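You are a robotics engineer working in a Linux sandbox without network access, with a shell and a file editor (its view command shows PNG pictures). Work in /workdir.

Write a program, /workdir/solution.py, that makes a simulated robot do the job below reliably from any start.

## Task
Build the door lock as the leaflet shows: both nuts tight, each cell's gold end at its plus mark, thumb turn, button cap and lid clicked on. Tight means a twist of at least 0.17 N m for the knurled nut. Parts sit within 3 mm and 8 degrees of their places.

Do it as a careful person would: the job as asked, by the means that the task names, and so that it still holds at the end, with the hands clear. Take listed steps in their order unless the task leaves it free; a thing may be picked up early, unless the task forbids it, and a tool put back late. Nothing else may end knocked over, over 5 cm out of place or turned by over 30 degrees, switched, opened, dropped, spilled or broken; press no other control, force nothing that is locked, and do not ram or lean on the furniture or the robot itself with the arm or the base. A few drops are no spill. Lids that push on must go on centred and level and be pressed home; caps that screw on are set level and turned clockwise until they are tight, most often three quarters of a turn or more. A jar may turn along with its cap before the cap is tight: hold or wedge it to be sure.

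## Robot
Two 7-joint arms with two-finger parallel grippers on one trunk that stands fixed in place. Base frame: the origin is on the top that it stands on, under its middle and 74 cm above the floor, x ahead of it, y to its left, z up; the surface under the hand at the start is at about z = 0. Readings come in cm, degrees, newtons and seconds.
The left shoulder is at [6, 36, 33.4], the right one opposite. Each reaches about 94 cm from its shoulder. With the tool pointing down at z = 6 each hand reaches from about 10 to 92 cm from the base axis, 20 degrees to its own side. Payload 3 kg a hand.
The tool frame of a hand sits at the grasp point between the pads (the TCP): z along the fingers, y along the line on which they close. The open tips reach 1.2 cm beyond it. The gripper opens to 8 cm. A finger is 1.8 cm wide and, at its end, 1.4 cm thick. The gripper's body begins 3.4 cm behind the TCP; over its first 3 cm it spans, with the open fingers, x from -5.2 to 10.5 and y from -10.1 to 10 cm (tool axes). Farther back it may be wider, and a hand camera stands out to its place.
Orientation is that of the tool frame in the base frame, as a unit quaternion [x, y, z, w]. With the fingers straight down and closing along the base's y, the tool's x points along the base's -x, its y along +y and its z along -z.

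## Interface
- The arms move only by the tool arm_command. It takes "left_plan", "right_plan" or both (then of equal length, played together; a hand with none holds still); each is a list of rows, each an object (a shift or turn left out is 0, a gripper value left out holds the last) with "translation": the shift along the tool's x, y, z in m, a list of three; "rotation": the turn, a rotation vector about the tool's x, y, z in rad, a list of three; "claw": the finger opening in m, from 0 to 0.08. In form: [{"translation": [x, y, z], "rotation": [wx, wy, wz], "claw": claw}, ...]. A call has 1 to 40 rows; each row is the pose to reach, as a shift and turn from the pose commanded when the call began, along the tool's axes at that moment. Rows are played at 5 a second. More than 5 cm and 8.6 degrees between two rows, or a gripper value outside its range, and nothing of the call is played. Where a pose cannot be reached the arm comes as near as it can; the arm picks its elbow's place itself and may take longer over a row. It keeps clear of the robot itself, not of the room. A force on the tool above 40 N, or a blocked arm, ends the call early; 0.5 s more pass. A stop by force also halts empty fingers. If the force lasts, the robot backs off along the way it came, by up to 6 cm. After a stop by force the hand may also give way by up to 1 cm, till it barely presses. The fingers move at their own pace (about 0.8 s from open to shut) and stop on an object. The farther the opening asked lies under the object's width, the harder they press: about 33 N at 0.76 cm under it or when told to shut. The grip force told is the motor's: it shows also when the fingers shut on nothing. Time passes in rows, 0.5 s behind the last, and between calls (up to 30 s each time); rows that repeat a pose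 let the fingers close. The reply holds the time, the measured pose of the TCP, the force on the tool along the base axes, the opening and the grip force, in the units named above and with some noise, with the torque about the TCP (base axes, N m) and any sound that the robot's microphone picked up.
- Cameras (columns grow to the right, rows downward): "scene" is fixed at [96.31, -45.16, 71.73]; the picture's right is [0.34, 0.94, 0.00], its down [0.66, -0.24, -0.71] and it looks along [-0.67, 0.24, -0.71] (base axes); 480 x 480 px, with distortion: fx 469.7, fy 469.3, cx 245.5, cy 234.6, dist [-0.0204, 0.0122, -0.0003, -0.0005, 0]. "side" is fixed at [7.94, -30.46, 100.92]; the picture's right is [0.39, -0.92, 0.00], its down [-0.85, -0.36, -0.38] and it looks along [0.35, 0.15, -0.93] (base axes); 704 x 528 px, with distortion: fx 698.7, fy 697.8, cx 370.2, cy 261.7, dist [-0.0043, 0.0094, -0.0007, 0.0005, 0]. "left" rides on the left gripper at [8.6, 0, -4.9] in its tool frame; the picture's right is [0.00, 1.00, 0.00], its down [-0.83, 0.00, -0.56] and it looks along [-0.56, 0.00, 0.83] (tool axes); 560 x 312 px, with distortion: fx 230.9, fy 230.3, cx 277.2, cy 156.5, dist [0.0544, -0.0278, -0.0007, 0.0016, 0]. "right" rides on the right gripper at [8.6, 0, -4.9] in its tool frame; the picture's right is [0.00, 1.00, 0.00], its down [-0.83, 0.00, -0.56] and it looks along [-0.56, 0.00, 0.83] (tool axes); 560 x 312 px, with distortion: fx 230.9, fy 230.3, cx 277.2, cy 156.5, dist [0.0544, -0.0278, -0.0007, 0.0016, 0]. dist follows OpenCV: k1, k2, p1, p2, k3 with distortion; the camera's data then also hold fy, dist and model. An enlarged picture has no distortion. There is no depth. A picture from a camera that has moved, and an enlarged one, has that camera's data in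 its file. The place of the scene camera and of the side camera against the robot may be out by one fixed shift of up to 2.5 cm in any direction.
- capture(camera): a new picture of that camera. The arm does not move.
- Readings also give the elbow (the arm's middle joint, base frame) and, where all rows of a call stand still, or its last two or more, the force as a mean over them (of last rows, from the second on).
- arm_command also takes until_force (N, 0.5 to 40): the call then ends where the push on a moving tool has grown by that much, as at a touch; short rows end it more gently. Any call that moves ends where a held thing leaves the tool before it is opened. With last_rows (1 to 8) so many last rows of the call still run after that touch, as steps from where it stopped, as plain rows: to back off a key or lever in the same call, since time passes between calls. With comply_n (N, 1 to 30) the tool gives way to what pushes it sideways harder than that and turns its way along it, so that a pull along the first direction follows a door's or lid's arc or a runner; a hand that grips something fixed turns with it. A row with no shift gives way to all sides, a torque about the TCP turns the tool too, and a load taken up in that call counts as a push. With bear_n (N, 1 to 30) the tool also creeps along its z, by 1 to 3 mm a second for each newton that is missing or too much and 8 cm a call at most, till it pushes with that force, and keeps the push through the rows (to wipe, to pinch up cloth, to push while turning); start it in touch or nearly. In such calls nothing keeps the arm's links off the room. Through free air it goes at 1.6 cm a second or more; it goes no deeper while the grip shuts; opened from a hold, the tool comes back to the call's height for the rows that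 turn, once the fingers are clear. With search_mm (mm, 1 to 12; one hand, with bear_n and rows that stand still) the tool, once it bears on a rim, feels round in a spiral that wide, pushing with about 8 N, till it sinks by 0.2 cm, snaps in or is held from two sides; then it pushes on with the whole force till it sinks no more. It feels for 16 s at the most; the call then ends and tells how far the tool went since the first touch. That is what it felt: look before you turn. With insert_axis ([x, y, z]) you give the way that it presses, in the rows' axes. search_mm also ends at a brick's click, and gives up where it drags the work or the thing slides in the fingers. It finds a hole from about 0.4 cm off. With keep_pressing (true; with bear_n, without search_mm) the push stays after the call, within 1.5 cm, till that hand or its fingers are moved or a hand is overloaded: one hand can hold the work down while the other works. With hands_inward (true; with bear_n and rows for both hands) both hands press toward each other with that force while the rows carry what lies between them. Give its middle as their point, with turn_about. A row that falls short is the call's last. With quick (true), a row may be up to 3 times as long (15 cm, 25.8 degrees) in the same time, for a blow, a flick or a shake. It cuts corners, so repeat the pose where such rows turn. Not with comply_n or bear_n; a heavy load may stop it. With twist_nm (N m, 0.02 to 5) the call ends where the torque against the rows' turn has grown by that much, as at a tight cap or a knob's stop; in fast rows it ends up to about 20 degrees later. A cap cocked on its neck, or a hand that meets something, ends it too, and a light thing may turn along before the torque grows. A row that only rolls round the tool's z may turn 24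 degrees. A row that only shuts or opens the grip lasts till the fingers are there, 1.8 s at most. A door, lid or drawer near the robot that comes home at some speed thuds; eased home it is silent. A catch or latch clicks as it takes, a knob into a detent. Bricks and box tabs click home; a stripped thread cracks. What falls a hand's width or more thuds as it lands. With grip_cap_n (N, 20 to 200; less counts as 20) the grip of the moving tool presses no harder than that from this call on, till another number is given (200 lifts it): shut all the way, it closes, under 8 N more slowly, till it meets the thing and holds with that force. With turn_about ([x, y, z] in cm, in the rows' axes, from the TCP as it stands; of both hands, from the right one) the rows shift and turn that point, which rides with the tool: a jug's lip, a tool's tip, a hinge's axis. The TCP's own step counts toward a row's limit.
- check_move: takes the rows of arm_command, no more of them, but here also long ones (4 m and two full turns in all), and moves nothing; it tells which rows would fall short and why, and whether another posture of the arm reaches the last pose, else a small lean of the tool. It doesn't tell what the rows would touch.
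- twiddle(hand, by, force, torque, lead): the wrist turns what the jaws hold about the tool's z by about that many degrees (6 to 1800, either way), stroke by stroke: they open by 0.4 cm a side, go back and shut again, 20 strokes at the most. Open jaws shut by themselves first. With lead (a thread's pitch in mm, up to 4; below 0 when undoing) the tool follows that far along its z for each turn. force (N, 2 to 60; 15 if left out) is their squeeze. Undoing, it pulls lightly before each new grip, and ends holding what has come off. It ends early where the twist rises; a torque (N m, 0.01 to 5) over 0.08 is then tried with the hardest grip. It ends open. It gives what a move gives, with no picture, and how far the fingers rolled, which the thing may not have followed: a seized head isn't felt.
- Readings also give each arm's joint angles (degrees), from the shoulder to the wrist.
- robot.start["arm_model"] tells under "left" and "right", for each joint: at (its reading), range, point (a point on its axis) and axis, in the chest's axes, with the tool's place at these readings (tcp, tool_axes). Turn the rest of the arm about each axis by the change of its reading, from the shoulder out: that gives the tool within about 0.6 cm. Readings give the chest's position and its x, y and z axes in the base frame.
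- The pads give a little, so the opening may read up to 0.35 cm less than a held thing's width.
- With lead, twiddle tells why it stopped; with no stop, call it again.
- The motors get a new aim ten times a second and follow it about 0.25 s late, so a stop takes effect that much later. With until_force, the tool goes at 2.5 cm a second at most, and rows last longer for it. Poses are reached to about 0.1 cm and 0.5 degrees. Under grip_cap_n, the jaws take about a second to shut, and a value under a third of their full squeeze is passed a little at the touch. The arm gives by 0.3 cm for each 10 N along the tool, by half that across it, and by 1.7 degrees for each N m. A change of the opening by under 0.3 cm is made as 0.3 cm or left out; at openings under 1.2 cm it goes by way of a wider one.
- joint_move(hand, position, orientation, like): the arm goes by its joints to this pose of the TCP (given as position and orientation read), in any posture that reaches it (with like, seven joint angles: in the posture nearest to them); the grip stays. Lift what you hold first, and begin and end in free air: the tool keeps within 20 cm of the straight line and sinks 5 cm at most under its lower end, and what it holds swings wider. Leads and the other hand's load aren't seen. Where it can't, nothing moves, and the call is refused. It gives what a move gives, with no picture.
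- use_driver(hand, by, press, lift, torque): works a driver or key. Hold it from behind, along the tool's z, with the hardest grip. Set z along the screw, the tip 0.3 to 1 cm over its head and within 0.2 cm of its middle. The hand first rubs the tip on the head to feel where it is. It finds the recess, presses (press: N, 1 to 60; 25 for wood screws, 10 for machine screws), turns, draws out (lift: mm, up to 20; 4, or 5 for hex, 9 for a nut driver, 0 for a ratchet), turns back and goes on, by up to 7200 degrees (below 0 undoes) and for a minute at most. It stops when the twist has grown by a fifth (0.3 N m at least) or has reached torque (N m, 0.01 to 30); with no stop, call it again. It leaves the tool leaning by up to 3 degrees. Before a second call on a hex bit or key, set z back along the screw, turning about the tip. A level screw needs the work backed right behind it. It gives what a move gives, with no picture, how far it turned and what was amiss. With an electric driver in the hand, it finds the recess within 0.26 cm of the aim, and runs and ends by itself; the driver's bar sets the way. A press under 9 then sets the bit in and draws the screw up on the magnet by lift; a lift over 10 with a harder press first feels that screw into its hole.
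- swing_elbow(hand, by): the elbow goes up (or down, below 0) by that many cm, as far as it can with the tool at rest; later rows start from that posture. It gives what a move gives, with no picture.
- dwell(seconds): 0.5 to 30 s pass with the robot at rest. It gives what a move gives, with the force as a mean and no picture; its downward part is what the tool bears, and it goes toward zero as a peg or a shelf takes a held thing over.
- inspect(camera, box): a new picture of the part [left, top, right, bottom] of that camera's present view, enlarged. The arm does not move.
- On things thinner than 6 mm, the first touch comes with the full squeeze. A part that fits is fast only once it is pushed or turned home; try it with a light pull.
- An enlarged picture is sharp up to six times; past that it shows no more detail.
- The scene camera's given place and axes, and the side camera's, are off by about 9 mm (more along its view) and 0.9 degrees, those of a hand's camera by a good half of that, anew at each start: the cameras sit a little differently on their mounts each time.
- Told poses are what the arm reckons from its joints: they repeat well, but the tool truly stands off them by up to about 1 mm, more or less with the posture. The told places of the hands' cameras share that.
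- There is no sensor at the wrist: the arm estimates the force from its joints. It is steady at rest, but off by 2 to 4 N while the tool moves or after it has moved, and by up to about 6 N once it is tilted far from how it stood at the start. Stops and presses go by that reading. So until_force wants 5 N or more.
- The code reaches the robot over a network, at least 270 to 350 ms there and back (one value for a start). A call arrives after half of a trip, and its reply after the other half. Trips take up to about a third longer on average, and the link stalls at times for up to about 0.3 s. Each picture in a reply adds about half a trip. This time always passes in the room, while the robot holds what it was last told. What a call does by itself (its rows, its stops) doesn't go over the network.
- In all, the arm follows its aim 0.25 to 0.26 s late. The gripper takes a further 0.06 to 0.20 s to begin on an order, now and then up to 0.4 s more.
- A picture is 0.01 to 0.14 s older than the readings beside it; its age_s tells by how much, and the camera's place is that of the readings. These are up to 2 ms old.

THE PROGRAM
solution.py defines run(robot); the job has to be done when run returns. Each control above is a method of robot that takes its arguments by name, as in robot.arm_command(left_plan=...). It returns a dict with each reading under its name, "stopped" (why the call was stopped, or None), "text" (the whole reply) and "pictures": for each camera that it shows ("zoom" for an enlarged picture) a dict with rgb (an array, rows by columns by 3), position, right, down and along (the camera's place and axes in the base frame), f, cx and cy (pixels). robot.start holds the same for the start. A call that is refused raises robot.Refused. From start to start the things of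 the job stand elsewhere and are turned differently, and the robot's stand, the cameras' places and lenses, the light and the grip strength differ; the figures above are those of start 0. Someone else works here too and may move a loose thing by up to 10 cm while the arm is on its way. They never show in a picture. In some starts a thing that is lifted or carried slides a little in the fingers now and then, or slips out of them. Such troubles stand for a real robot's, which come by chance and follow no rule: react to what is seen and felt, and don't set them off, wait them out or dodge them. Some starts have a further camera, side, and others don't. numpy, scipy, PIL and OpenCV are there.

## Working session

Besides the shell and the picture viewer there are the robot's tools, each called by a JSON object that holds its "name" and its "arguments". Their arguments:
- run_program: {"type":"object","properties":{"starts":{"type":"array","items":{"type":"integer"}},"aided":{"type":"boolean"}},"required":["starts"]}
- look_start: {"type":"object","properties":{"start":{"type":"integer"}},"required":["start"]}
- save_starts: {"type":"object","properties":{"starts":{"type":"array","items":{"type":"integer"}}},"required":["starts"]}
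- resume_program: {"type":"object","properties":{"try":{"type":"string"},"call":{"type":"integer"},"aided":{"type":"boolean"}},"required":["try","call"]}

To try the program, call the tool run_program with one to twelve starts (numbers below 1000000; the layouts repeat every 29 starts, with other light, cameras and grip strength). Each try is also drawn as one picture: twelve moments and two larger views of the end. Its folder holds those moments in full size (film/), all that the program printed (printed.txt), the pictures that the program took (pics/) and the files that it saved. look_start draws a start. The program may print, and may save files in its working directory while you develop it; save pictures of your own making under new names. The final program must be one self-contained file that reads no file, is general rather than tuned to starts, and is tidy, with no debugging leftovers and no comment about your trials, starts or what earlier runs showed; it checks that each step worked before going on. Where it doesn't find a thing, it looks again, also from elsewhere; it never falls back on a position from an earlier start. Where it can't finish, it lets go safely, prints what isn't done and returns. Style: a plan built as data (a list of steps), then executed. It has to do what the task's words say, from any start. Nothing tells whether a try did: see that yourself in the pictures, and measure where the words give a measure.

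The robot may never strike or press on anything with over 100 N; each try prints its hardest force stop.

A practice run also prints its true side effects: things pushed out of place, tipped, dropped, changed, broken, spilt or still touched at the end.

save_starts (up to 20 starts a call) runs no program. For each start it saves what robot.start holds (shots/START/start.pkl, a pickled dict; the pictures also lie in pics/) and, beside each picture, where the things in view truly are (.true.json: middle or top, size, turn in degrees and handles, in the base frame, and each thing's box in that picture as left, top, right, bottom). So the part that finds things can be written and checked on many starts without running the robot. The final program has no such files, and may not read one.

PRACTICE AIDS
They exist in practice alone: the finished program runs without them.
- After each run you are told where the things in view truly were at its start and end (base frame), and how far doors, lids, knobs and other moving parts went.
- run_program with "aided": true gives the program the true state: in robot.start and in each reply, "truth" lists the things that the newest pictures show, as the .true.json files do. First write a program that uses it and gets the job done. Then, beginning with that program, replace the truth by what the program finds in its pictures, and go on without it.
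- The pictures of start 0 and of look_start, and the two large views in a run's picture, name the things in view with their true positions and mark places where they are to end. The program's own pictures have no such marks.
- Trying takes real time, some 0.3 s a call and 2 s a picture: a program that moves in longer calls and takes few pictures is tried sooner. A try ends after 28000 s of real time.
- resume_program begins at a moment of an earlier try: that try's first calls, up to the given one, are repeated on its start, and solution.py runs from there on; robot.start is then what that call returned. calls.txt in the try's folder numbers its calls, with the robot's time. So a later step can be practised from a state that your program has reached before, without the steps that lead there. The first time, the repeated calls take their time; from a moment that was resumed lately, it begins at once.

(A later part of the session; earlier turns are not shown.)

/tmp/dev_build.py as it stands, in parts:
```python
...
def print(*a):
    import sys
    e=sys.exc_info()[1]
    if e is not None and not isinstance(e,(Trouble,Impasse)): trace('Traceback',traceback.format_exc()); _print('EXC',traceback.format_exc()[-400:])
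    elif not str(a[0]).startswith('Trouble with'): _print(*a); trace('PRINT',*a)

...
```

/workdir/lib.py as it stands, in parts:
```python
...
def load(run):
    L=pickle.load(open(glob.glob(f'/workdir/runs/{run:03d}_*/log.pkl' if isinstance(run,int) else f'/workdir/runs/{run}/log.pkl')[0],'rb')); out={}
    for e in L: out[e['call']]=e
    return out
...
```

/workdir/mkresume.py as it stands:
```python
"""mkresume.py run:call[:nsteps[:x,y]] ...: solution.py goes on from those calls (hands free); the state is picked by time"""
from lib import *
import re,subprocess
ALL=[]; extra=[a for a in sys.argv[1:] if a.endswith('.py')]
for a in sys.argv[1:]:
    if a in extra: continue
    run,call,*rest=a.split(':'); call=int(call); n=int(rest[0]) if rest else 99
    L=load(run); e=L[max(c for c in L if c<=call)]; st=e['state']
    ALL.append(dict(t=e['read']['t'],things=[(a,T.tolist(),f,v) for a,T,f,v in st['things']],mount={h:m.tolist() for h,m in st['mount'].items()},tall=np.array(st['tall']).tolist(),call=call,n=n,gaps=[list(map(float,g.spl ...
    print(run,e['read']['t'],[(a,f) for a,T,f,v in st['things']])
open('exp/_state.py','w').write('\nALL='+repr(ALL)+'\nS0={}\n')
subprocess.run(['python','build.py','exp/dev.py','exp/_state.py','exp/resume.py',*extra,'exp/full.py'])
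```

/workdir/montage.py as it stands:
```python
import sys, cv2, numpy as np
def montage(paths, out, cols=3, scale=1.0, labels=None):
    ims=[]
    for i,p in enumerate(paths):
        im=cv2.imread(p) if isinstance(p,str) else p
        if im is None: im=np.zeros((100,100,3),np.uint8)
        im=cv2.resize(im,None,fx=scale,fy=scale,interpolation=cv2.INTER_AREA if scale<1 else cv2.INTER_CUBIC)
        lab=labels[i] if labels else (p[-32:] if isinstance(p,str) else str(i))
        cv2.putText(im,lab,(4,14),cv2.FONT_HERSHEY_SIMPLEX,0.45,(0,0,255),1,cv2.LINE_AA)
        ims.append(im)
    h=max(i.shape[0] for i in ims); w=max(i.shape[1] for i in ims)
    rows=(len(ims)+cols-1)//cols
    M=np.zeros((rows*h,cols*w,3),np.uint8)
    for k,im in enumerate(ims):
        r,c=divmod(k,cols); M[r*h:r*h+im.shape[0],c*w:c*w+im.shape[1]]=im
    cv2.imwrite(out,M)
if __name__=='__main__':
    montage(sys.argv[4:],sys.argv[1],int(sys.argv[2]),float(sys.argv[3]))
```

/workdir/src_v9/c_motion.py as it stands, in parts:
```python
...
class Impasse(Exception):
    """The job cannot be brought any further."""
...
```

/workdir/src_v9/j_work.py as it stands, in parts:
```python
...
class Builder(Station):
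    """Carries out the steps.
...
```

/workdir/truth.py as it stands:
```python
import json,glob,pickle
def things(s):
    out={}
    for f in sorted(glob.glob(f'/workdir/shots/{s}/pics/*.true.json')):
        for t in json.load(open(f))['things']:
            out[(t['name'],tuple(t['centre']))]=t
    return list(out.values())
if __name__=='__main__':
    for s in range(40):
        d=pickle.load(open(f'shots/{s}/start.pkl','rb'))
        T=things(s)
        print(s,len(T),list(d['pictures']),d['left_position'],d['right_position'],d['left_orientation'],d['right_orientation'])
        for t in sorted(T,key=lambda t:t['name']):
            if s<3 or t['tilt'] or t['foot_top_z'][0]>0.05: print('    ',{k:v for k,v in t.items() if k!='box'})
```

View /workdir/view/a.png

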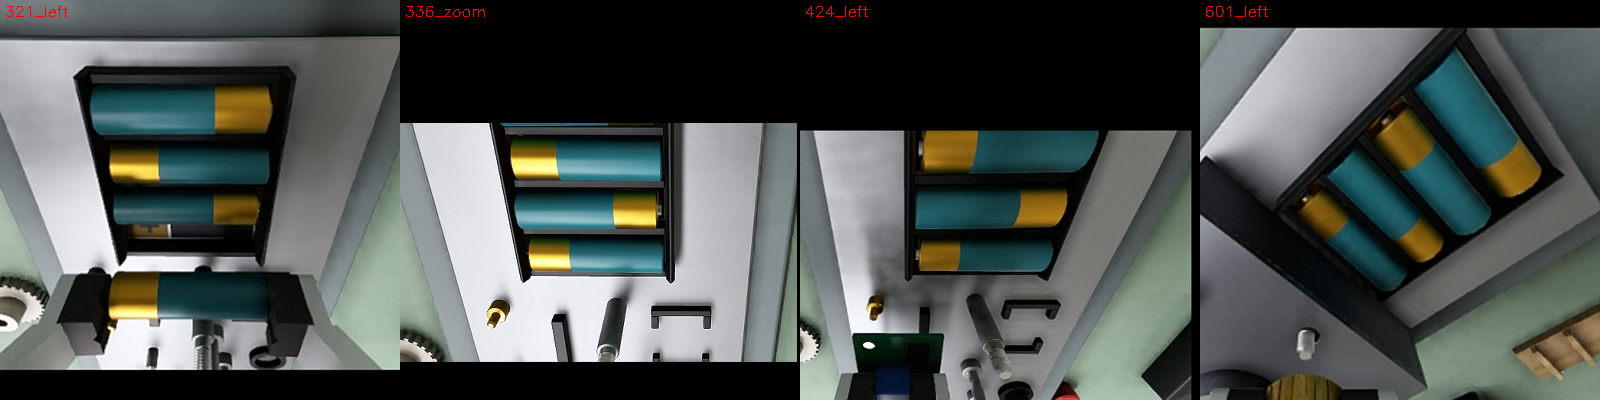

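{"name": "run_program", "arguments": {"starts": [102], "aided": true}}

```text
start 102: the program ran to its end; ended at 2590 s after 1305 calls; force stops 0; side effects: none; picture: runs/050_start102/film.png
truly, at the start (base frame, cm): dead bolt middle [23.3, -25.7, 0.7], turned -38.0 degrees; round buzzer middle [57.9, -21.5, 0.7], turned -158.0 degrees; worm motor middle [19.6, 2.7, 0.9], turned -68.0 degrees; large gear middle [5.7, 12.7, 0.8], turned 160.0 degrees; small gear middle [11.5, -24.6, 0.8], turned 108.0 degrees; circuit board middle [15.8, -15.6, 0.8], turned 58.0 degrees; lock cover middle [75.5, -20.4, 2.3], turned 20.0 degrees; teal cell middle [17.3, 11.0, 0.7], turned 14.0 degrees; teal cell middle [26.1, 10.2, 0.7], turned -8.0 degrees; teal cell middle [37.3, 7.7, 0.7], turned 172.0 degrees; teal cell middle [40.6, 4.2, 0.7], turned -36.0 degrees; knurled nut middle [47.6, -38.3, 0.7], turned 65.0 degrees; knurled nut middle [58.5, -46.3, 0.7], turned 125.0 degrees; thumb turn middle [49.7, -17.5, 1.1], turned 98.0 degrees; red button cap middle [57.8, -11.5, 0.6], turned 138.0 degrees; battery lid middle [45.4, -8.0, 1.6], turned -33.0 degrees
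truly, at the end (base frame, cm): dead bolt middle [35.7, -24.2, 2.3], turned -46.0 degrees; round buzzer middle [39.2, -18.3, 2.3], turned 109.0 degrees; worm motor middle [35.1, -15.7, 2.5], turned -45.0 degrees; large gear middle [35.0, -18.7, 3.0], turned 128.0 degrees; small gear middle [37.5, -20.3, 3.0], turned 171.0 degrees; circuit board middle [30.1, -19.7, 3.0], turned -45.0 degrees; lock cover middle [34.4, -19.5, 3.9], turned -45.0 degrees; teal cell middle [28.9, -13.9, 2.3], turned 135.0 degrees; teal cell middle [27.5, -12.7, 2.3], turned -45.0 degrees; teal cell middle [24.9, -10.2, 2.3], turned -45.0 degrees; teal cell middle [26.3, -11.4, 2.3], turned 135.0 degrees; knurled nut middle [40.7, -20.2, 5.7], turned -103.0 degrees; knurled nut middle [31.2, -15.6, 5.7], turned -143.0 degrees; thumb turn middle [35.0, -18.7, 7.3], turned -46.0 degrees; red button cap middle [29.4, -19.5, 5.6], turned 64.0 degrees; battery lid middle [26.9, -12.0, 3.2], turned 135.0 degrees
The lock is built.
```

```bash
cd /workdir && grep -n "DROPPED\|trouble\|study\|== " runs/050_start102/trace.txt | cut -c1-230 | head -70
```

```text
70:65: == small gear relay left 18.25 1.30 25.00 88.50 daring 0.00 early
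76:83: == cell relay left 18.51 1.40 0.00 137.10 daring 0.00 
82:101: == cell direct left 16.16 5.00 0.00 179.30 daring 0.00 
94:131: == cell relay left 14.63 1.40 0.00 237.20 daring 0.00 
100:153: == cell direct left 16.04 5.00 0.00 289.90 daring 0.00 
113:185: == cell relay right 12.13 1.40 0.00 355.90 daring 0.00 
119:207: == cell direct left 15.64 5.00 0.00 406.90 daring 0.00 
132:240: == cell relay right 12.88 1.40 0.00 474.60 daring 0.00 
137:254:    !! trouble: the right hand was stopped
138:255: DROPPED cell [16.95 12.23 3.71] [([19.4, 11.4, 0.0], 166), ([27.5, -12.7, 1.6], 22), ([24.9, -10.2, 1.6], 11), ([26.3, -11.4, 1.6], 9)]
148:266: == cell relay right 13.01 5.00 0.00 520.50 daring 0.00 
154:279:    !! trouble: the right arm was stopped on its way
155:280: DROPPED cell [46.14 -31.27 12.76] [([46.2, -31.8, 0.0], 167), ([27.5, -12.7, 1.6], 22), ([24.9, -10.2, 1.6], 11), ([26.3, -11.4, 1.6], 9)]
165:293: == cell direct left 14.85 5.00 0.00 565.80 daring 0.00 
171:308:    !! trouble: the left arm was stopped on its way
172:309: DROPPED cell [39.83 -28.37 12.80] [([50.4, -27.6, 0.0], 110), ([27.5, -12.7, 1.6], 22), ([24.9, -10.2, 1.6], 11), ([26.3, -11.4, 1.6], 9)]
178:325: study cell [39.83 -28.37 2.50] 3 0 7.50 None ['0.19/0.35', '0.20/0.32', '0.19/0.33'] [([50.4, -27.6, 0.7], 110), ([27.5, -12.7, 2.3], 22), ([24.9, -10.2, 2.3], 11), ([26.3, -11.4, 2.3], 9)]
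179:325: study small gear [39.83 -28.37 2.50] 3 0 7.50 None ['0.26/0.31', '0.24/0.29', '0.25/0.28'] [([52.6, -26.5, 0.8], 0)]
180:334: study cell [36.98 -22.06 2.50] 3 0 7.50 None ['0.62/0.25', '0.28/0.55', '0.27/0.55'] [([50.4, -27.6, 0.7], 110), ([27.5, -12.7, 2.3], 22), ([24.9, -10.2, 2.3], 11), ([26.3, -11.4, 2.3], 9)]
181:334: study small gear [36.98 -22.06 2.50] 3 0 7.50 None ['0.67/0.31', '0.60/0.32', '0.56/0.31'] [([52.6, -26.5, 0.8], 0)]
182:343: study cell [31.32 -16.41 2.50] 3 0.95 7.50 (0, [27.7, -12.9, 3.2], 4) ['0.61/0.90', '0.61/0.76', '0.61/0.73'] [([50.4, -27.6, 0.7], 110), ([27.5, -12.7, 2.3], 22), ([24.9, -10.2, 2.3], 11), ([26.3, -11.4, 2.3], 9)]
183:352: study cell [27.69 -12.91 2.50] 3 0 2.50 None ['0.61/0.78', '0.60/0.74', '0.56/0.78'] [([50.4, -27.6, 0.7], 110), ([27.5, -12.7, 2.3], 22), ([24.9, -10.2, 2.3], 11), ([26.3, -11.4, 2.3], 9)]
184:352: study small gear [27.69 -12.91 2.50] 3 0 2.50 None ['0.51/0.32', '0.47/0.33', '0.47/0.32'] [([52.6, -26.5, 0.8], 0)]
185:352: study small gear [31.32 -16.41 2.50] 3 0 7.50 None ['0.52/0.33', '0.52/0.32', '0.52/0.33'] [([52.6, -26.5, 0.8], 0)]
198:362: == cell direct left 13.52 5.00 0.00 721.60 daring 0.00 
204:372:    !! trouble: the left hand was stopped
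205:373: DROPPED cell [50.20 -27.59 6.25] [([50.3, -27.7, 0.0], 115), ([27.5, -12.7, 1.6], 22), ([24.9, -10.2, 1.6], 11), ([26.3, -11.4, 1.6], 9)]
208:388: study cell [50.20 -27.59 2.50] 3 1.25 7.50 (0, [50.4, -27.7, 0.4], 16) ['0.80/0.95', '0.79/0.95', '0.61/0.90'] [([50.3, -27.7, 0.7], 115), ([27.5, -12.7, 2.3], 22), ([24.9, -10.2, 2.3], 11), ([26.3, -11.4, 2.3], 9)]
209:388: == cell clearing right 6.19 5.05 0.00 770.00 daring 0.00 
213:403:    !! trouble: the right arm was stopped on its way
214:404: DROPPED cell [31.54 10.14 12.87] [([30.8, 8.7, 0.0], 53), ([27.5, -12.7, 1.6], 22), ([24.9, -10.2, 1.6], 11), ([26.3, -11.4, 1.6], 9)]
217:419: study cell [31.54 10.14 2.50] 3 1.26 7.50 (0, [30.9, 8.7, 0.7], 1) ['0.81/0.98', '0.63/0.99', '0.56/0.95'] [([30.8, 8.7, 0.7], 53), ([27.5, -12.7, 2.3], 22), ([24.9, -10.2, 2.3], 11), ([26.3, -11.4, 2.3], 9)]
225:425: == cell relay right 12.19 1.40 0.00 848.80 daring 0.00 
232:442: == cell direct left 18.09 5.00 0.00 886.10 daring 0.00 
245:475: == buzzer direct left 7.33 1.40 0.00 955.10 daring 0.00 
255:495: == bolt direct left 10.35 6.40 0.00 990.80 daring 0.00 
271:520: == board direct left 4.95 1.40 0.00 1040.30 daring 0.00 
283:541: == motor direct right 17.97 1.80 0.00 1079.80 daring 0.00 
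295:571: == large gear direct right 18.04 1.70 0.00 1141.10 daring 0.00 
305:593: == small gear direct left 7.07 1.30 0.00 1185.30 daring 0.00 
311:610:    !! trouble: the left arm was stopped on its way
312:611: DROPPED small gear [39.90 -21.85 12.72] [([46.0, -23.7, 0.0], 107)]
315:625: study small gear [39.90 -21.85 2.50] 3 1.02 7.50 (112, [46.1, -23.5, 0.6], 29) ['0.79/0.67', '0.79/0.66', '0.79/0.65'] [([46.0, -23.7, 0.8], 107)]
316:625: == small gear clearing left 12.44 2.42 0.00 1248.10 daring 0.00 
344:658: == small gear righting right 11.06 2.10 24.00 1312.90 daring 0.00 
354:683: == small gear direct right 12.39 1.30 0.00 1373.30 daring 0.00 
367:711: == cover direct right 10.53 4.20 0.00 1426.30 daring 0.00 
377:739: == nut relay right 10.04 2.40 0.00 1484.30 daring 0.00 
383:757: == nut direct left 9.91 2.40 0.00 1526.90 daring 0.00 
388:772:    !! trouble: the left arm was stopped on its way
389:773: DROPPED nut [32.59 -17.05 12.65] [([31.0, -20.7, 5.0], 180), ([58.5, -46.3, 0.0], 0)]
390:786: study nut [32.59 -17.05 2.50] 3 1.39 7.50 (180, [31.0, -20.7, 5.5], 1) ['0.93/0.91', '0.92/0.91', '0.91/0.91'] [([31.0, -20.7, 5.7], 180), ([58.5, -46.3, 0.7], 0)]
391:786: == nut clearing left 9.18 2.44 0.00 1582.00 daring 0.00 
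409:812: == nut direct left 11.19 2.40 0.00 1634.20 daring 0.00 
412:817:    !! trouble: it does not lie as it did
424:826: == nut relay right 14.49 2.40 0.00 1654.20 daring 0.00 
430:847: == nut direct left 17.36 2.40 0.00 1705.30 daring 0.00 
483:1063: == nut righting right 9.45 2.40 24.00 2059.60 daring 0.00 
492:1087: == nut righting right 9.53 2.40 24.00 2115.10 daring 0.00 
494:1091:    !! trouble: it does not lie as it did
506:1100: == nut direct right 6.23 2.40 0.00 2136.30 daring 0.00 
539:1207: == button cap direct left 7.83 1.90 0.00 2386.90 daring 0.00 
551:1236: == thumb turn relay left 8.01 3.40 0.00 2442.60 daring 0.00 
557:1252: == thumb turn direct left 4.43 0.90 0.00 2482.20 daring 0.00 
571:1278: == lid direct left 4.30 1.20 0.00 2528.90 daring 0.00 
```

```bash
cd /workdir && cat exp/resume.py && sed -n 1,60p lib.py | cut -c1-200
```

```text
def _survey(self):
    K={k.name:k for k in (BASE,RACK,*PARTS)}
    self.bench.things=[Thing(K[a].perched(np.array(v)) if isinstance(v,list) else K[a].lies[v],np.array(T),f,v!=0) for a,T,f,v in S0['things']]
    for h,m in S0['mount'].items(): self.arms[h].mount=np.array(m)
    self.room.furnish(self.base.at,LEAFLET_STAND.moved(np.array(S0['tall']))); self.surveyed=True
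    self.bench.fixed = np.array([point for point in self.room.tall[0].skin(0.5) if point[2] < 7])
    self.bench.gaps += [np.array(g) for g in S0.get('gaps',[])]
    return (1,-1,1,-1)
Station.survey=_survey
_steps=leaflet_steps
def leaflet_steps(ends):
    steps=_steps(ends); done=[a for a,T,f,v in S0['things'] if f][1:]
    return steps[len(done):][:S0['n']]
_run0=run
def run(robot):
    S0.update(min(ALL,key=lambda s:abs(s['t']-robot.start['t'])))
    pics={h:robot.capture(camera=h)['pictures'][h] for h in HANDS}
    robot.start=dict(robot.dwell(seconds=0.5),pictures=pics); CALLS[0]=S0['call']+3
    _run0(robot)
import glob,pickle,sys,json,time
for _f in sorted(glob.glob('/workdir/src/?_*.py')): exec(compile(open(_f).read(),_f,'exec'))
from montage import montage
from truth import things as _things
KIND={'dead bolt':BOLT,'round buzzer':BUZZER,'worm motor':MOTOR,'large gear':LARGE_GEAR,'small gear':SMALL_GEAR,'circuit board':BOARD,'lock cover':COVER,'teal cell':CELL,'knurled nut':NUT,'thumb turn'
def true_pose(t):
    k=KIND[t['name']]; T=pose((*t['centre'][:2],t['centre'][2]-t['size'][2]/2 if t['centre'][2]-t['size'][2]/2>.12 else 0),t['yaw'])
    return T@shift(-1.22+.1) if k is MOTOR else T
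def true_things(s):
    th=_things(s); th=th.values() if isinstance(th,dict) else th
    return [(KIND[t['name']],true_pose(t)) for t in th if t['name'] in KIND]
def start(s): return pickle.load(open(f'/workdir/shots/{s}/start.pkl','rb'))
def overlay(pic,solids,T,hiding=(),k=1,gain=.7,im=None,colour=(255,0,255)):
    if im is None: im=cv2.resize((255*(pic.rgb[...,::-1]/255.)**gain).astype('u1'),None,fx=k,fy=k,interpolation=cv2.INTER_CUBIC)
    P,n=outline(pic,solids,T,hiding)
    for p in pic.project(apply(T,P)): cv2.circle(im,(int(((p[0]+.5)*k-.5)*16),int(((p[1]+.5)*k-.5)*16)),9,colour,-1,cv2.LINE_AA,4)
    return im
KINDS={k.name:k for k in (BASE,CELL,BUZZER,BOLT,BOARD,MOTOR,LARGE_GEAR,SMALL_GEAR,COVER,NUT,CAP,TURN,LID,RACK)}
def load(run):
    L=pickle.load(open(glob.glob(f'/workdir/runs/{run:03d}_*/log.pkl' if isinstance(run,int) else f'/workdir/runs/{run}/log.pkl')[0],'rb')); out={}
    for e in L: out[e['call']]=e
    return out
def pic(e,mount=None):
    p=Picture(dict(e['pic'],rgb=cv2.imdecode(e['pic']['rgb'],1)))
    if e['cam'] in HANDS: p.tool=p.told@inv(MOUNT); p.tool[:3,3]=e['read'][e['cam']+'_position']; p.at=p.tool@MOUNT@(mount if mount is not None else e['state']['mount'][e['cam']] if e['state'] else np
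    return p
def lie(n,v): return KINDS[n].perched(np.array(v)) if isinstance(v,list) else KINDS[n].lies[v]
def state(e): return [Thing(lie(n,v[0] if v else 0),T,f) for n,T,f,*v in e['state']['things']]
def draw(e,k=1,mount=None):
    p=pic(e,mount); th=[t for t in state(e)]; im=None; F=placed(finger_solids(p.opening),p.tool) if e['cam'] in HANDS else []
    for t in th: im=overlay(p,t.kind.solids,t.at,[s for u in th if u is not t and norm(u.xy-t.xy)<20 for s in u.solids]+F,k,im=im)
    return overlay(p,finger_marks(p.opening),p.tool,(),k,im=im,colour=(0,255,255)) if F else im
def trace(*a): pass
def scene(e):
    """Room, Bench, Planner as at a logged picture"""
    room=Room(); b=Bench(state(e)); T=e['state']['tall']
    for h in HANDS: room.posture[h]=np.array(e['read'][f'{h}_joint angles'],float)*SENSE[h]
    room.furnish(b.first(BASE).at,LEAFLET_STAND.moved(T)); b.fixed=np.array([p for p in room.tall[0].skin(.5) if p[2]<7])
    return room,b,Planner(room,b)
```

```bash
cd /workdir && sed -n '235,400p' runs/049_start102/calls.txt | awk '{printf "%s:%s:%s ",$1,int($2),substr($4,1,3)}'; echo; python near.py 049_start102 19.3 4 1.5 200 420 12 22
```

```text
235:453:arm 236:458:arm 237:460:arm 238:462:arm 239:468:arm 240:469:arm 241:471:arm 242:472:ins 243:477:joi 244:479:joi 245:482:joi 246:484:joi 247:487:joi 248:490:joi 249:492:arm 250:492:cap 251:493:ins 252:498:arm 253:498:ins 254:500:arm 255:501:arm 256:504:arm 257:505:arm 258:507:arm 259:508:arm 260:512:joi 261:512:cap 262:513:ins 263:514:ins 264:517:ins 265:519:ins 266:522:ins 267:524:ins 268:527:ins 269:530:ins 270:532:ins 271:533:ins 272:535:joi 273:537:arm 274:537:ins 275:542:joi 276:543:arm 277:543:ins 278:547:joi 279:548:arm 280:548:ins 281:557:joi 282:561:joi 283:561:cap 284:562:ins 285:563:ins 286:566:ins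 287:568:ins 288:569:ins 289:571:ins 290:576:joi 291:578:joi 292:580:joi 293:582:joi 294:585:joi 295:585:cap 296:586:ins 297:587:ins 298:589:ins 299:591:ins 300:593:ins 301:599:joi 302:603:joi 303:604:joi 304:607:joi 305:607:cap 306:608:ins 307:611:ins 308:614:ins 309:617:ins 310:620:ins 311:622:ins 312:625:ins 313:628:ins 314:633:joi 315:635:joi 316:636:cap 317:636:ins 318:639:ins 319:639:ins 320:642:ins 321:645:ins 322:646:ins 323:647:ins 324:649:joi 325:652:joi 326:653:cap 327:654:ins 328:656:ins 329:658:ins 330:662:joi 331:664:joi 332:666:joi 333:666:cap 334:667:ins 335:668:ins 336:670:ins 337:672:ins 338:674:ins 339:676:ins 340:678:ins 341:680:ins 342:682:ins 343:688:joi 344:691:joi 345:691:cap 346:692:ins 347:694:ins 348:696:ins 349:698:ins 350:700:ins 351:702:ins 352:704:ins 353:709:joi 354:709:cap 355:710:ins 356:712:ins 357:714:ins 358:717:ins 359:719:ins 360:722:ins 361:724:ins 362:727:ins 363:728:ins 364:729:ins 365:734:joi 366:734:cap 367:735:ins 368:736:ins 369:739:ins 370:742:ins 371:744:ins 372:746:ins 373:748:ins 374:751:ins 375:753:ins 376:754:ins 377:757:joi 378:759:joi 379:759:cap 380:761:ins 381:762:ins 382:763:ins 383:764:ins 384:765:ins 385:766:ins 386:768:ins 387:770:ins 388:774:joi 389:776:joi 390:777:cap 391:778:ins 392:780:ins 393:783:ins 394:785:ins 395:788:ins 396:791:ins 397:793:ins 398:795:ins 399:797:ins 400:803:joi 
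11
```

View /workdir/view/a.png

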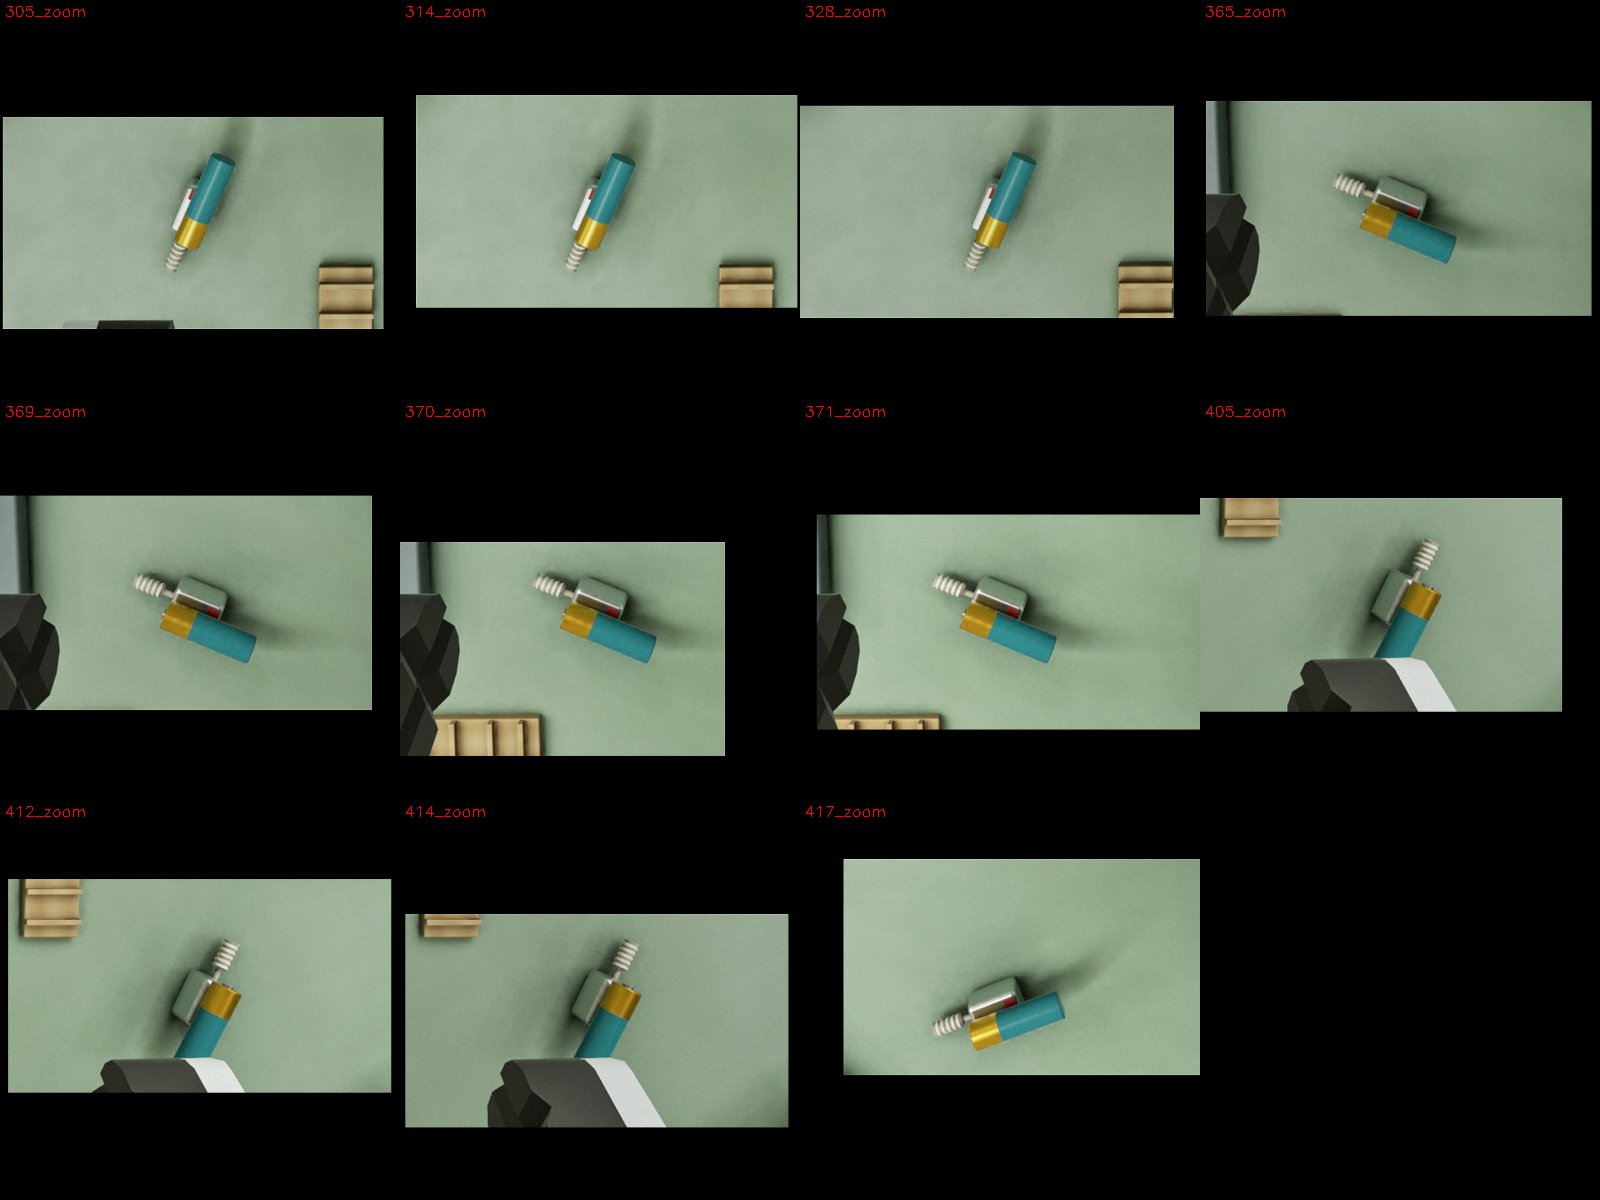

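```bash
cd /workdir && sed -n 138,148p runs/050_start102/trace.txt | cut -c1-200; python - <<'EOF'
from lib import *
L=load('050_start102'); print([c for c in L if 250<c<266])
EOF
python mkresume.py 050_start102:259:1:17,12 | cut -c1-600
```

```text
255: DROPPED cell [16.95 12.23 3.71] [([19.4, 11.4, 0.0], 166), ([27.5, -12.7, 1.6], 22), ([24.9, -10.2, 1.6], 11), ([26.3, -11.4, 1.6], 9)]
259:   hit cell 0.00 1.09
260: examine cell [19.43 11.47 0.00] 15.51 0 ['0:0.96/1.15', '0:0.87/0.61', '90:0.44/0.38', '90:0.51/0.42', '90:0.53/0.37', '90:0.46/0.33', '90:0.49/0.37', '90:0.51/0.37', '90:0.49/0.36', '90:0.49/0.3
264: host [-0.01 -0.00 0.02 -0.00 0.00 0.01] 0.91
264: seated [0.03 -0.04 -0.17 0.59 -0.18 0.08] 0.76 1.00 0.51 TRUE [0.05 0.16 0.00] 0 tilt 11
265: host [-0.02 -0.01 0.02 -0.00 0.00 0.00] 0.91
265: seated [-0.05 -0.02 -0.25 0.56 -0.02 -0.34] 0.74 1.00 0.51 TRUE [-0.08 0.08 0.00] 0 tilt 9
266: host [-0.02 -0.01 0.01 -0.00 0.01 -0.00] 0.91
266: seated [0.00 -0.09 0.10 -0.41 -0.33 1.45] 0.62 1.00 0.51 TRUE [-0.00 0.11 0.00] 0 tilt 22
266: audit 3 1 []
266: == cell relay right 13.01 5.00 0.00 520.50 daring 0.00 
[251, 259, 260, 263, 264, 265]
['/workdir/src/a_geom.py', '/workdir/src/b_arm.py', '/workdir/src/c_motion.py', '/workdir/src/d_shapes.py', '/workdir/src/e_vision.py', '/workdir/src/f_bench.py', '/workdir/src/g_carry.py', '/workdir/src/h_look.py', '/workdir/src/i_steps.py', '/workdir/src/j_work.py', 'exp/dev.py', 'exp/_state.py', 'exp/resume.py', 'exp/full.py']
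050_start102 514.2 [('base', True), ('rack', False), ('lid', False), ('bolt', False), ('cell', True), ('cell', True), ('thumb turn', False), ('small gear', False), ('motor', False), ('cell', True), ('nut', False), ('board', False), ('button cap', False), ('cover', False), ('nut', False), ('buzzer', False), ('large gear', False)]
```

```bash
cd /workdir && cat > exp/limit.py <<'EOF'

_attempt=Builder.attempt; _N=[0]
def _limited(self,*a):
    _N[0]+=1
    if _N[0]>LIMIT: raise Impasse('limit')
    return _attempt(self,*a)
Builder.attempt=_limited
LIMIT=5
EOF
python mkresume.py 050_start102:259:1:17,12 exp/limit.py | head -1 | cut -c1-100
```

```text
['/workdir/src/a_geom.py', '/workdir/src/b_arm.py', '/workdir/src/c_motion.py', '/workdir/src/d_shapException ignored on flushing sys.stdout:
BrokenPipeError: [Errno 32] Broken pipe
```

{"name": "resume_program", "arguments": {"try": "049_start102", "call": 259, "aided": true}}

```text
start 102: the program ran to its end; ended at 689 s after 87 calls; force stops 0; side effects: none; picture: runs/051_start102/film.png
truly, at the start (base frame, cm): dead bolt middle [23.3, -25.7, 0.7], turned -38.0 degrees; round buzzer middle [57.9, -21.5, 0.7], turned -158.0 degrees; worm motor middle [19.6, 2.7, 0.9], turned -68.0 degrees; large gear middle [5.7, 12.7, 0.8], turned 160.0 degrees; small gear middle [11.5, -24.6, 0.8], turned 108.0 degrees; circuit board middle [15.8, -15.6, 0.8], turned 58.0 degrees; lock cover middle [75.5, -20.4, 2.3], turned 20.0 degrees; teal cell middle [17.3, 11.0, 0.7], turned 14.0 degrees; teal cell middle [26.1, 10.2, 0.7], turned -8.0 degrees; teal cell middle [37.3, 7.7, 0.7], turned 172.0 degrees; teal cell middle [40.6, 4.2, 0.7], turned -36.0 degrees; knurled nut middle [47.6, -38.3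, 0.7], turned 65.0 degrees; knurled nut middle [58.5, -46.3, 0.7], turned 125.0 degrees; thumb turn middle [49.7, -17.5, 1.1], turned 98.0 degrees; red button cap middle [57.8, -11.5, 0.6], turned 138.0 degrees; battery lid middle [45.4, -8.0, 1.6], turned -33.0 degrees
truly, at the end (base frame, cm): dead bolt middle [23.3, -25.7, 0.7], turned -38.0 degrees; round buzzer middle [57.9, -21.5, 0.7], turned -158.0 degrees; worm motor middle [19.6, 2.6, 0.9], turned -68.0 degrees; large gear middle [5.7, 12.7, 0.8], turned 160.0 degrees; small gear middle [50.4, -26.4, 0.8], turned 80.0 degrees; circuit board middle [15.8, -15.6, 0.8], turned 58.0 degrees; lock cover middle [75.5, -20.4, 2.3], turned 20.0 degrees; teal cell middle [28.8, -13.9, 2.3], turned -44.0 degrees; teal cell middle [27.5, -12.7, 2.3], turned -44.0 degrees; teal cell middle [24.9, -10.2, 2.3], turned 135.0 degrees; teal cell middle [26.3, -11.4, 2.3], turned 134.0 degrees; knurled nut middle [47.6, -38.3, 0.7], turned 65.0 degrees; knurled nut middle [58.5, -46.3, 0.7], turned 125.0 degrees; thumb turn middle [49.7, -17.5, 1.1], turned 98.0 degrees; red button cap middle [57.8, -11.5, 0.6], turned 138.0 degrees; battery lid middle [45.4, -8.0, 1.6], turned -33.0 degrees
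The lock is built.
```

```bash
cd /workdir && cut -c1-260 runs/051_start102/trace.txt | head -40; ls runs/049_start102/pics | sort -n | grep png | awk -F_ '$1>262 && $1<500' | tr '\n' ' ' | sed 's/.png//g; s/_zoom//g'
```

```text
265: examine motor [19.21 3.73 0.00] -67.94 0 ['0:0.46/0.28', '0:0.47/0.29'] TRUE [0.17 0.28 -0.05] -3 tilt 0
265:   hit cell 90.00 0.87
266: examine cell [26.94 8.09 0.00] -147.96 None ['90:0.14/0.12', '90:0.19/0.16', '90:0.18/0.16', '90:0.16/0.14', '90:0.15/0.12', '90:0.22/0.16', '90:0.16/0.12', '90:0.28/0.20', '90:0.21/0.15', '90:0.22/0.17', '90:0.21/0.15', '90:0.16/0.12', '90:0.21/0.20', '9
266:   hit cell 90.00 0.73
267: examine cell [26.02 7.10 0.00] -29.31 None ['90:0.19/0.13', '90:0.10/0.06', '90:0.20/0.12', '90:0.21/0.12', '90:0.16/0.08', '90:0.18/0.09', '90:0.23/0.12', '90:0.20/0.11', '90:0.21/0.13', '90:0.24/0.15', '90:0.24/0.16', '90:0.20/0.14', '90:0.23/0.20', '90
276: study cell [17.00 12.00 2.50] 3 1.45 7.50 (0, [19.2, 4.7, 2.4], 13) ['0.93/0.99', '0.93/0.97', '0.93/0.96'] [([19.1, 4.7, 2.4], 169), ([27.5, -12.7, 2.3], 11), ([24.9, -10.2, 2.3], 146), ([26.3, -11.4, 2.3], 34)]
276: == cell clearing right 7.32 1.42 0.00 533.20 daring 0.00 
281: near [-0.02 -0.09 -0.07 -0.01 -0.00 0.36] 0.96 TRUE [-0.10 -0.10 -0.00] 180 tilt 169
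283: grip [-0.02 0.00 -0.00 0.35 -0.11 -0.25] 1.28 1.42 [26.10]
286: in hand [0.02 0.01 0.02 -0.00 -0.03 0.35] 0.92 [-0.00 0.01 0.03 -0.04 -0.37 0.36] 0.92 1.28
288: set down [-0.01 -0.01 -0.07] [1.00 -0.10 1.30]
292:   hit cell 0.00 1.09
293: examine cell [26.94 13.38 0.00] -159.26 0 ['0:0.94/1.13', '0:0.86/0.60', '90:0.49/0.48', '90:0.54/0.47', '90:0.54/0.43', '90:0.45/0.34', '90:0.56/0.46', '90:0.57/0.45', '90:0.47/0.40', '90:0.54/0.45', '90:0.58/0.48', '90:0.48/0.42', '90:0.53/0.51', '90:0.
293: audit 0 0 []
293: == cell relay right 12.54 5.00 0.00 571.30 daring 0.00 
297: examine cell [27.01 13.37 0.00] -159.69 0 ['0:0.93/1.11', '0:0.80/0.56', '90:0.15/0.12', '90:0.11/0.10', '90:0.15/0.11', '90:0.14/0.11', '90:0.14/0.11', '90:0.16/0.11', '90:0.14/0.10', '90:0.36/0.10', '90:0.16/0.12', '90:0.15/0.11', '90:0.44/0.12', '90:0.
299: examine cell [26.91 13.41 0.00] -160.30 0 ['0:0.97/0.64', '0:0.87/0.40', '0:0.97/0.64', '0:0.88/0.41', '0:0.70/0.28', '0:0.39/0.14'] TRUE [-0.06 -0.01 0.00] 179 tilt 169
300: near [0.02 -0.02 -0.05 0.00 -0.00 1.20] 0.99 TRUE [-0.08 0.00 -0.05] -180 tilt 169
302: grip [-0.03 -0.00 0.01 -0.04 0.23 -0.08] 4.92 5.00 [26.10]
307: in hand [-0.08 -0.02 0.08 -0.02 0.00 1.20] 1.00 [-0.05 -0.02 0.07 -0.53 -0.08 0.41] 1.00 4.92
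309: set down [-0.02 -0.03 -0.11] [1.50 -0.70 1.50]
311: == cell direct left 15.37 5.00 0.00 613.00 daring 0.00 
319: examine cell [46.17 -31.25 0.00] -44.98 0 ['0:0.98/1.16', '0:0.84/0.59'] TRUE [-0.09 0.12 0.00] -179 tilt 169
321: examine cell [46.11 -31.18 0.00] -43.31 0 ['0:1.00/0.76', '0:0.89/0.46'] TRUE [-0.09 0.08 0.00] -179 tilt 169
322: near [-0.02 -0.01 -0.04 0.00 -0.00 -0.82] 0.99 TRUE [-0.11 0.08 -0.04] -180 tilt 169
324: grip [0.02 0.05 -0.02 0.09 0.21 0.13] 4.92 5.00 [25.80]
329: in hand [0.05 -0.03 -0.01 0.02 0.00 0.19] 0.98 [-0.03 -0.03 -0.00 0.84 5.06 1.59] 0.98 4.92
330: host [0.16 -0.01 -0.09 0.00 0.00 0.18] 0.70
331: over seat [-0.02 0.03 -0.07 0.08 -0.15 0.06] [-1.10 1.70 -1.10]
332: down True [-0.03 -0.00 0.28] [-0.70 2.90 0.00] TRUE [0.16 -0.09 -0.34] -180 tilt 169
338: pressed [0.08 -0.03 0.20] [-0.10 -0.40 1.80] 0 TRUE [0.06 -0.09 -0.39] -180 tilt 168
341: pressed [0.00 0.10 0.08] [0.80 1.20 1.20] 0 TRUE [0.06 -0.09 -0.09] 179 tilt 170
344: host [0.14 0.00 -0.06 0.01 0.00 0.16] 0.76
344: seated [0.08 0.08 -0.16 1.02 0.03 1.12] 1.00 0.93 0.46 TRUE [-0.03 0.04 0.00] 179 tilt 170
346: PRINT The lock is built.
346: END cpu 12.78
267 268_left 283 292_right 293 295 304_right 305 306 307 308 309 310 311 312 313 314 317 321 324 327_right 328 329 330 331 332 333 340_right 341 342 343 344 345 352_right 353 354 355 356 357 358 359 360 364_right 365 366 367 368 369 370 371 374_right 375 376 377 381_right 382 383 384 386 387 388 389 390 391 394_right 395 396 397 398 399 400 401 404_right 405 406 407 408 409 410 411 412 413 414 416_right 417 418 419 420 421 422 423 425 426 427 430_right 431 432 433 434 435 436 437 438 441_right 442 443 444 445 446 448 449 450 451 454_right 457_right 458 459 460 461 462 463 468_right 469 470 471 472 473 474 476_right 477 478 479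 480 481 482 483 487_right 488 489 490 491 492 493 494 495 498_right 499 
```

```bash
cd /workdir && cat > exp/nomotor.py <<'EOF'

for _s in ALL: _s['things']=[t for t in _s['things'] if t[0]!='motor']; _s['gaps']=[[19.2,3.7]]+_s['gaps']
LIMIT=4
EOF
python mkresume.py 050_start102:259:1:17,12 exp/limit.py exp/nomotor.py >/dev/null; tail -15 solution.py | head -5; sed -n '/^def proof/,/^def discover/p' src/e_vision.py
```

```text
    if _N[0]>LIMIT: raise Impasse('limit')
    return _attempt(self,*a)
Builder.attempt=_limited
LIMIT=5

def proof(views, kind, at):
    """The share of a kind's edges that the views show at about this pose, its colours there, and the number of edges."""
    found = []
    for view in views:
        picture = view[0]
        seen, edges = fit([view], kind.solids, at, (0.1, 0.1, 0.1, 1, 1, 1), 0.12)
        inner = probes(kind)[0]
        shares = [sample(shade(picture, colour), picture.project(apply(seen, p))[None]).mean() for colour, p in inner.items()]
        colours = np.exp(np.average(np.log(np.array(shares) * 0.9 + 0.1), weights=np.sqrt([len(p) for p in inner.values()])))
        found.append((edges, colours, len(outline(picture, kind.solids, seen, view[1])[0])))
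    edges, colours, counts = np.array(found).T
    return (*np.average([edges, colours], axis=1, weights=counts + 1), counts.mean())


def discover(views, part, middle, reach, solids, phantoms):
```

{"name": "resume_program", "arguments": {"try": "049_start102", "call": 259, "aided": true}}

```text
start 102: the program ran to its end; ended at 2316 s after 785 calls; force stops 0; side effects: none; picture: runs/052_start102/film.png
truly, at the start (base frame, cm): dead bolt middle [23.3, -25.7, 0.7], turned -38.0 degrees; round buzzer middle [57.9, -21.5, 0.7], turned -158.0 degrees; worm motor middle [19.6, 2.7, 0.9], turned -68.0 degrees; large gear middle [5.7, 12.7, 0.8], turned 160.0 degrees; small gear middle [11.5, -24.6, 0.8], turned 108.0 degrees; circuit board middle [15.8, -15.6, 0.8], turned 58.0 degrees; lock cover middle [75.5, -20.4, 2.3], turned 20.0 degrees; teal cell middle [17.3, 11.0, 0.7], turned 14.0 degrees; teal cell middle [26.1, 10.2, 0.7], turned -8.0 degrees; teal cell middle [37.3, 7.7, 0.7], turned 172.0 degrees; teal cell middle [40.6, 4.2, 0.7], turned -36.0 degrees; knurled nut middle [47.6, -38.3, 0.7], turned 65.0 degrees; knurled nut middle [58.5, -46.3, 0.7], turned 125.0 degrees; thumb turn middle [49.7, -17.5, 1.1], turned 98.0 degrees; red button cap middle [57.8, -11.5, 0.6], turned 138.0 degrees; battery lid middle [45.4, -8.0, 1.6], turned -33.0 degrees
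truly, at the end (base frame, cm): dead bolt middle [23.3, -25.7, 0.7], turned -38.0 degrees; worm motor middle [19.6, 2.6, 0.9], turned -69.0 degrees; large gear middle [5.7, 12.7, 0.8], turned 160.0 degrees; small gear middle [50.4, -26.4, 0.8], turned 80.0 degrees; circuit board middle [15.8, -15.6, 0.8], turned 58.0 degrees; lock cover middle [75.5, -20.4, 2.3], turned 20.0 degrees; teal cell middle [27.1, 13.3, 0.7], turned -31.0 degrees; teal cell middle [27.5, -12.7, 2.3], turned -44.0 degrees; teal cell middle [24.9, -10.2, 2.3], turned 135.0 degrees; teal cell middle [26.3, -11.4, 2.3], turned 134.0 degrees; knurled nut middle [47.6, -38.3, 0.7], turned 65.0 degrees; knurled nut middle [58.5, -46.3, 0.7], turned 125.0 degrees; red button cap middle [57.8, -11.5, 0.6], turned 138.0 degrees; battery lid middle [45.4, -8.0, 1.6], turned -33.0 degrees
Stopped: limit.
Not done: cell
```

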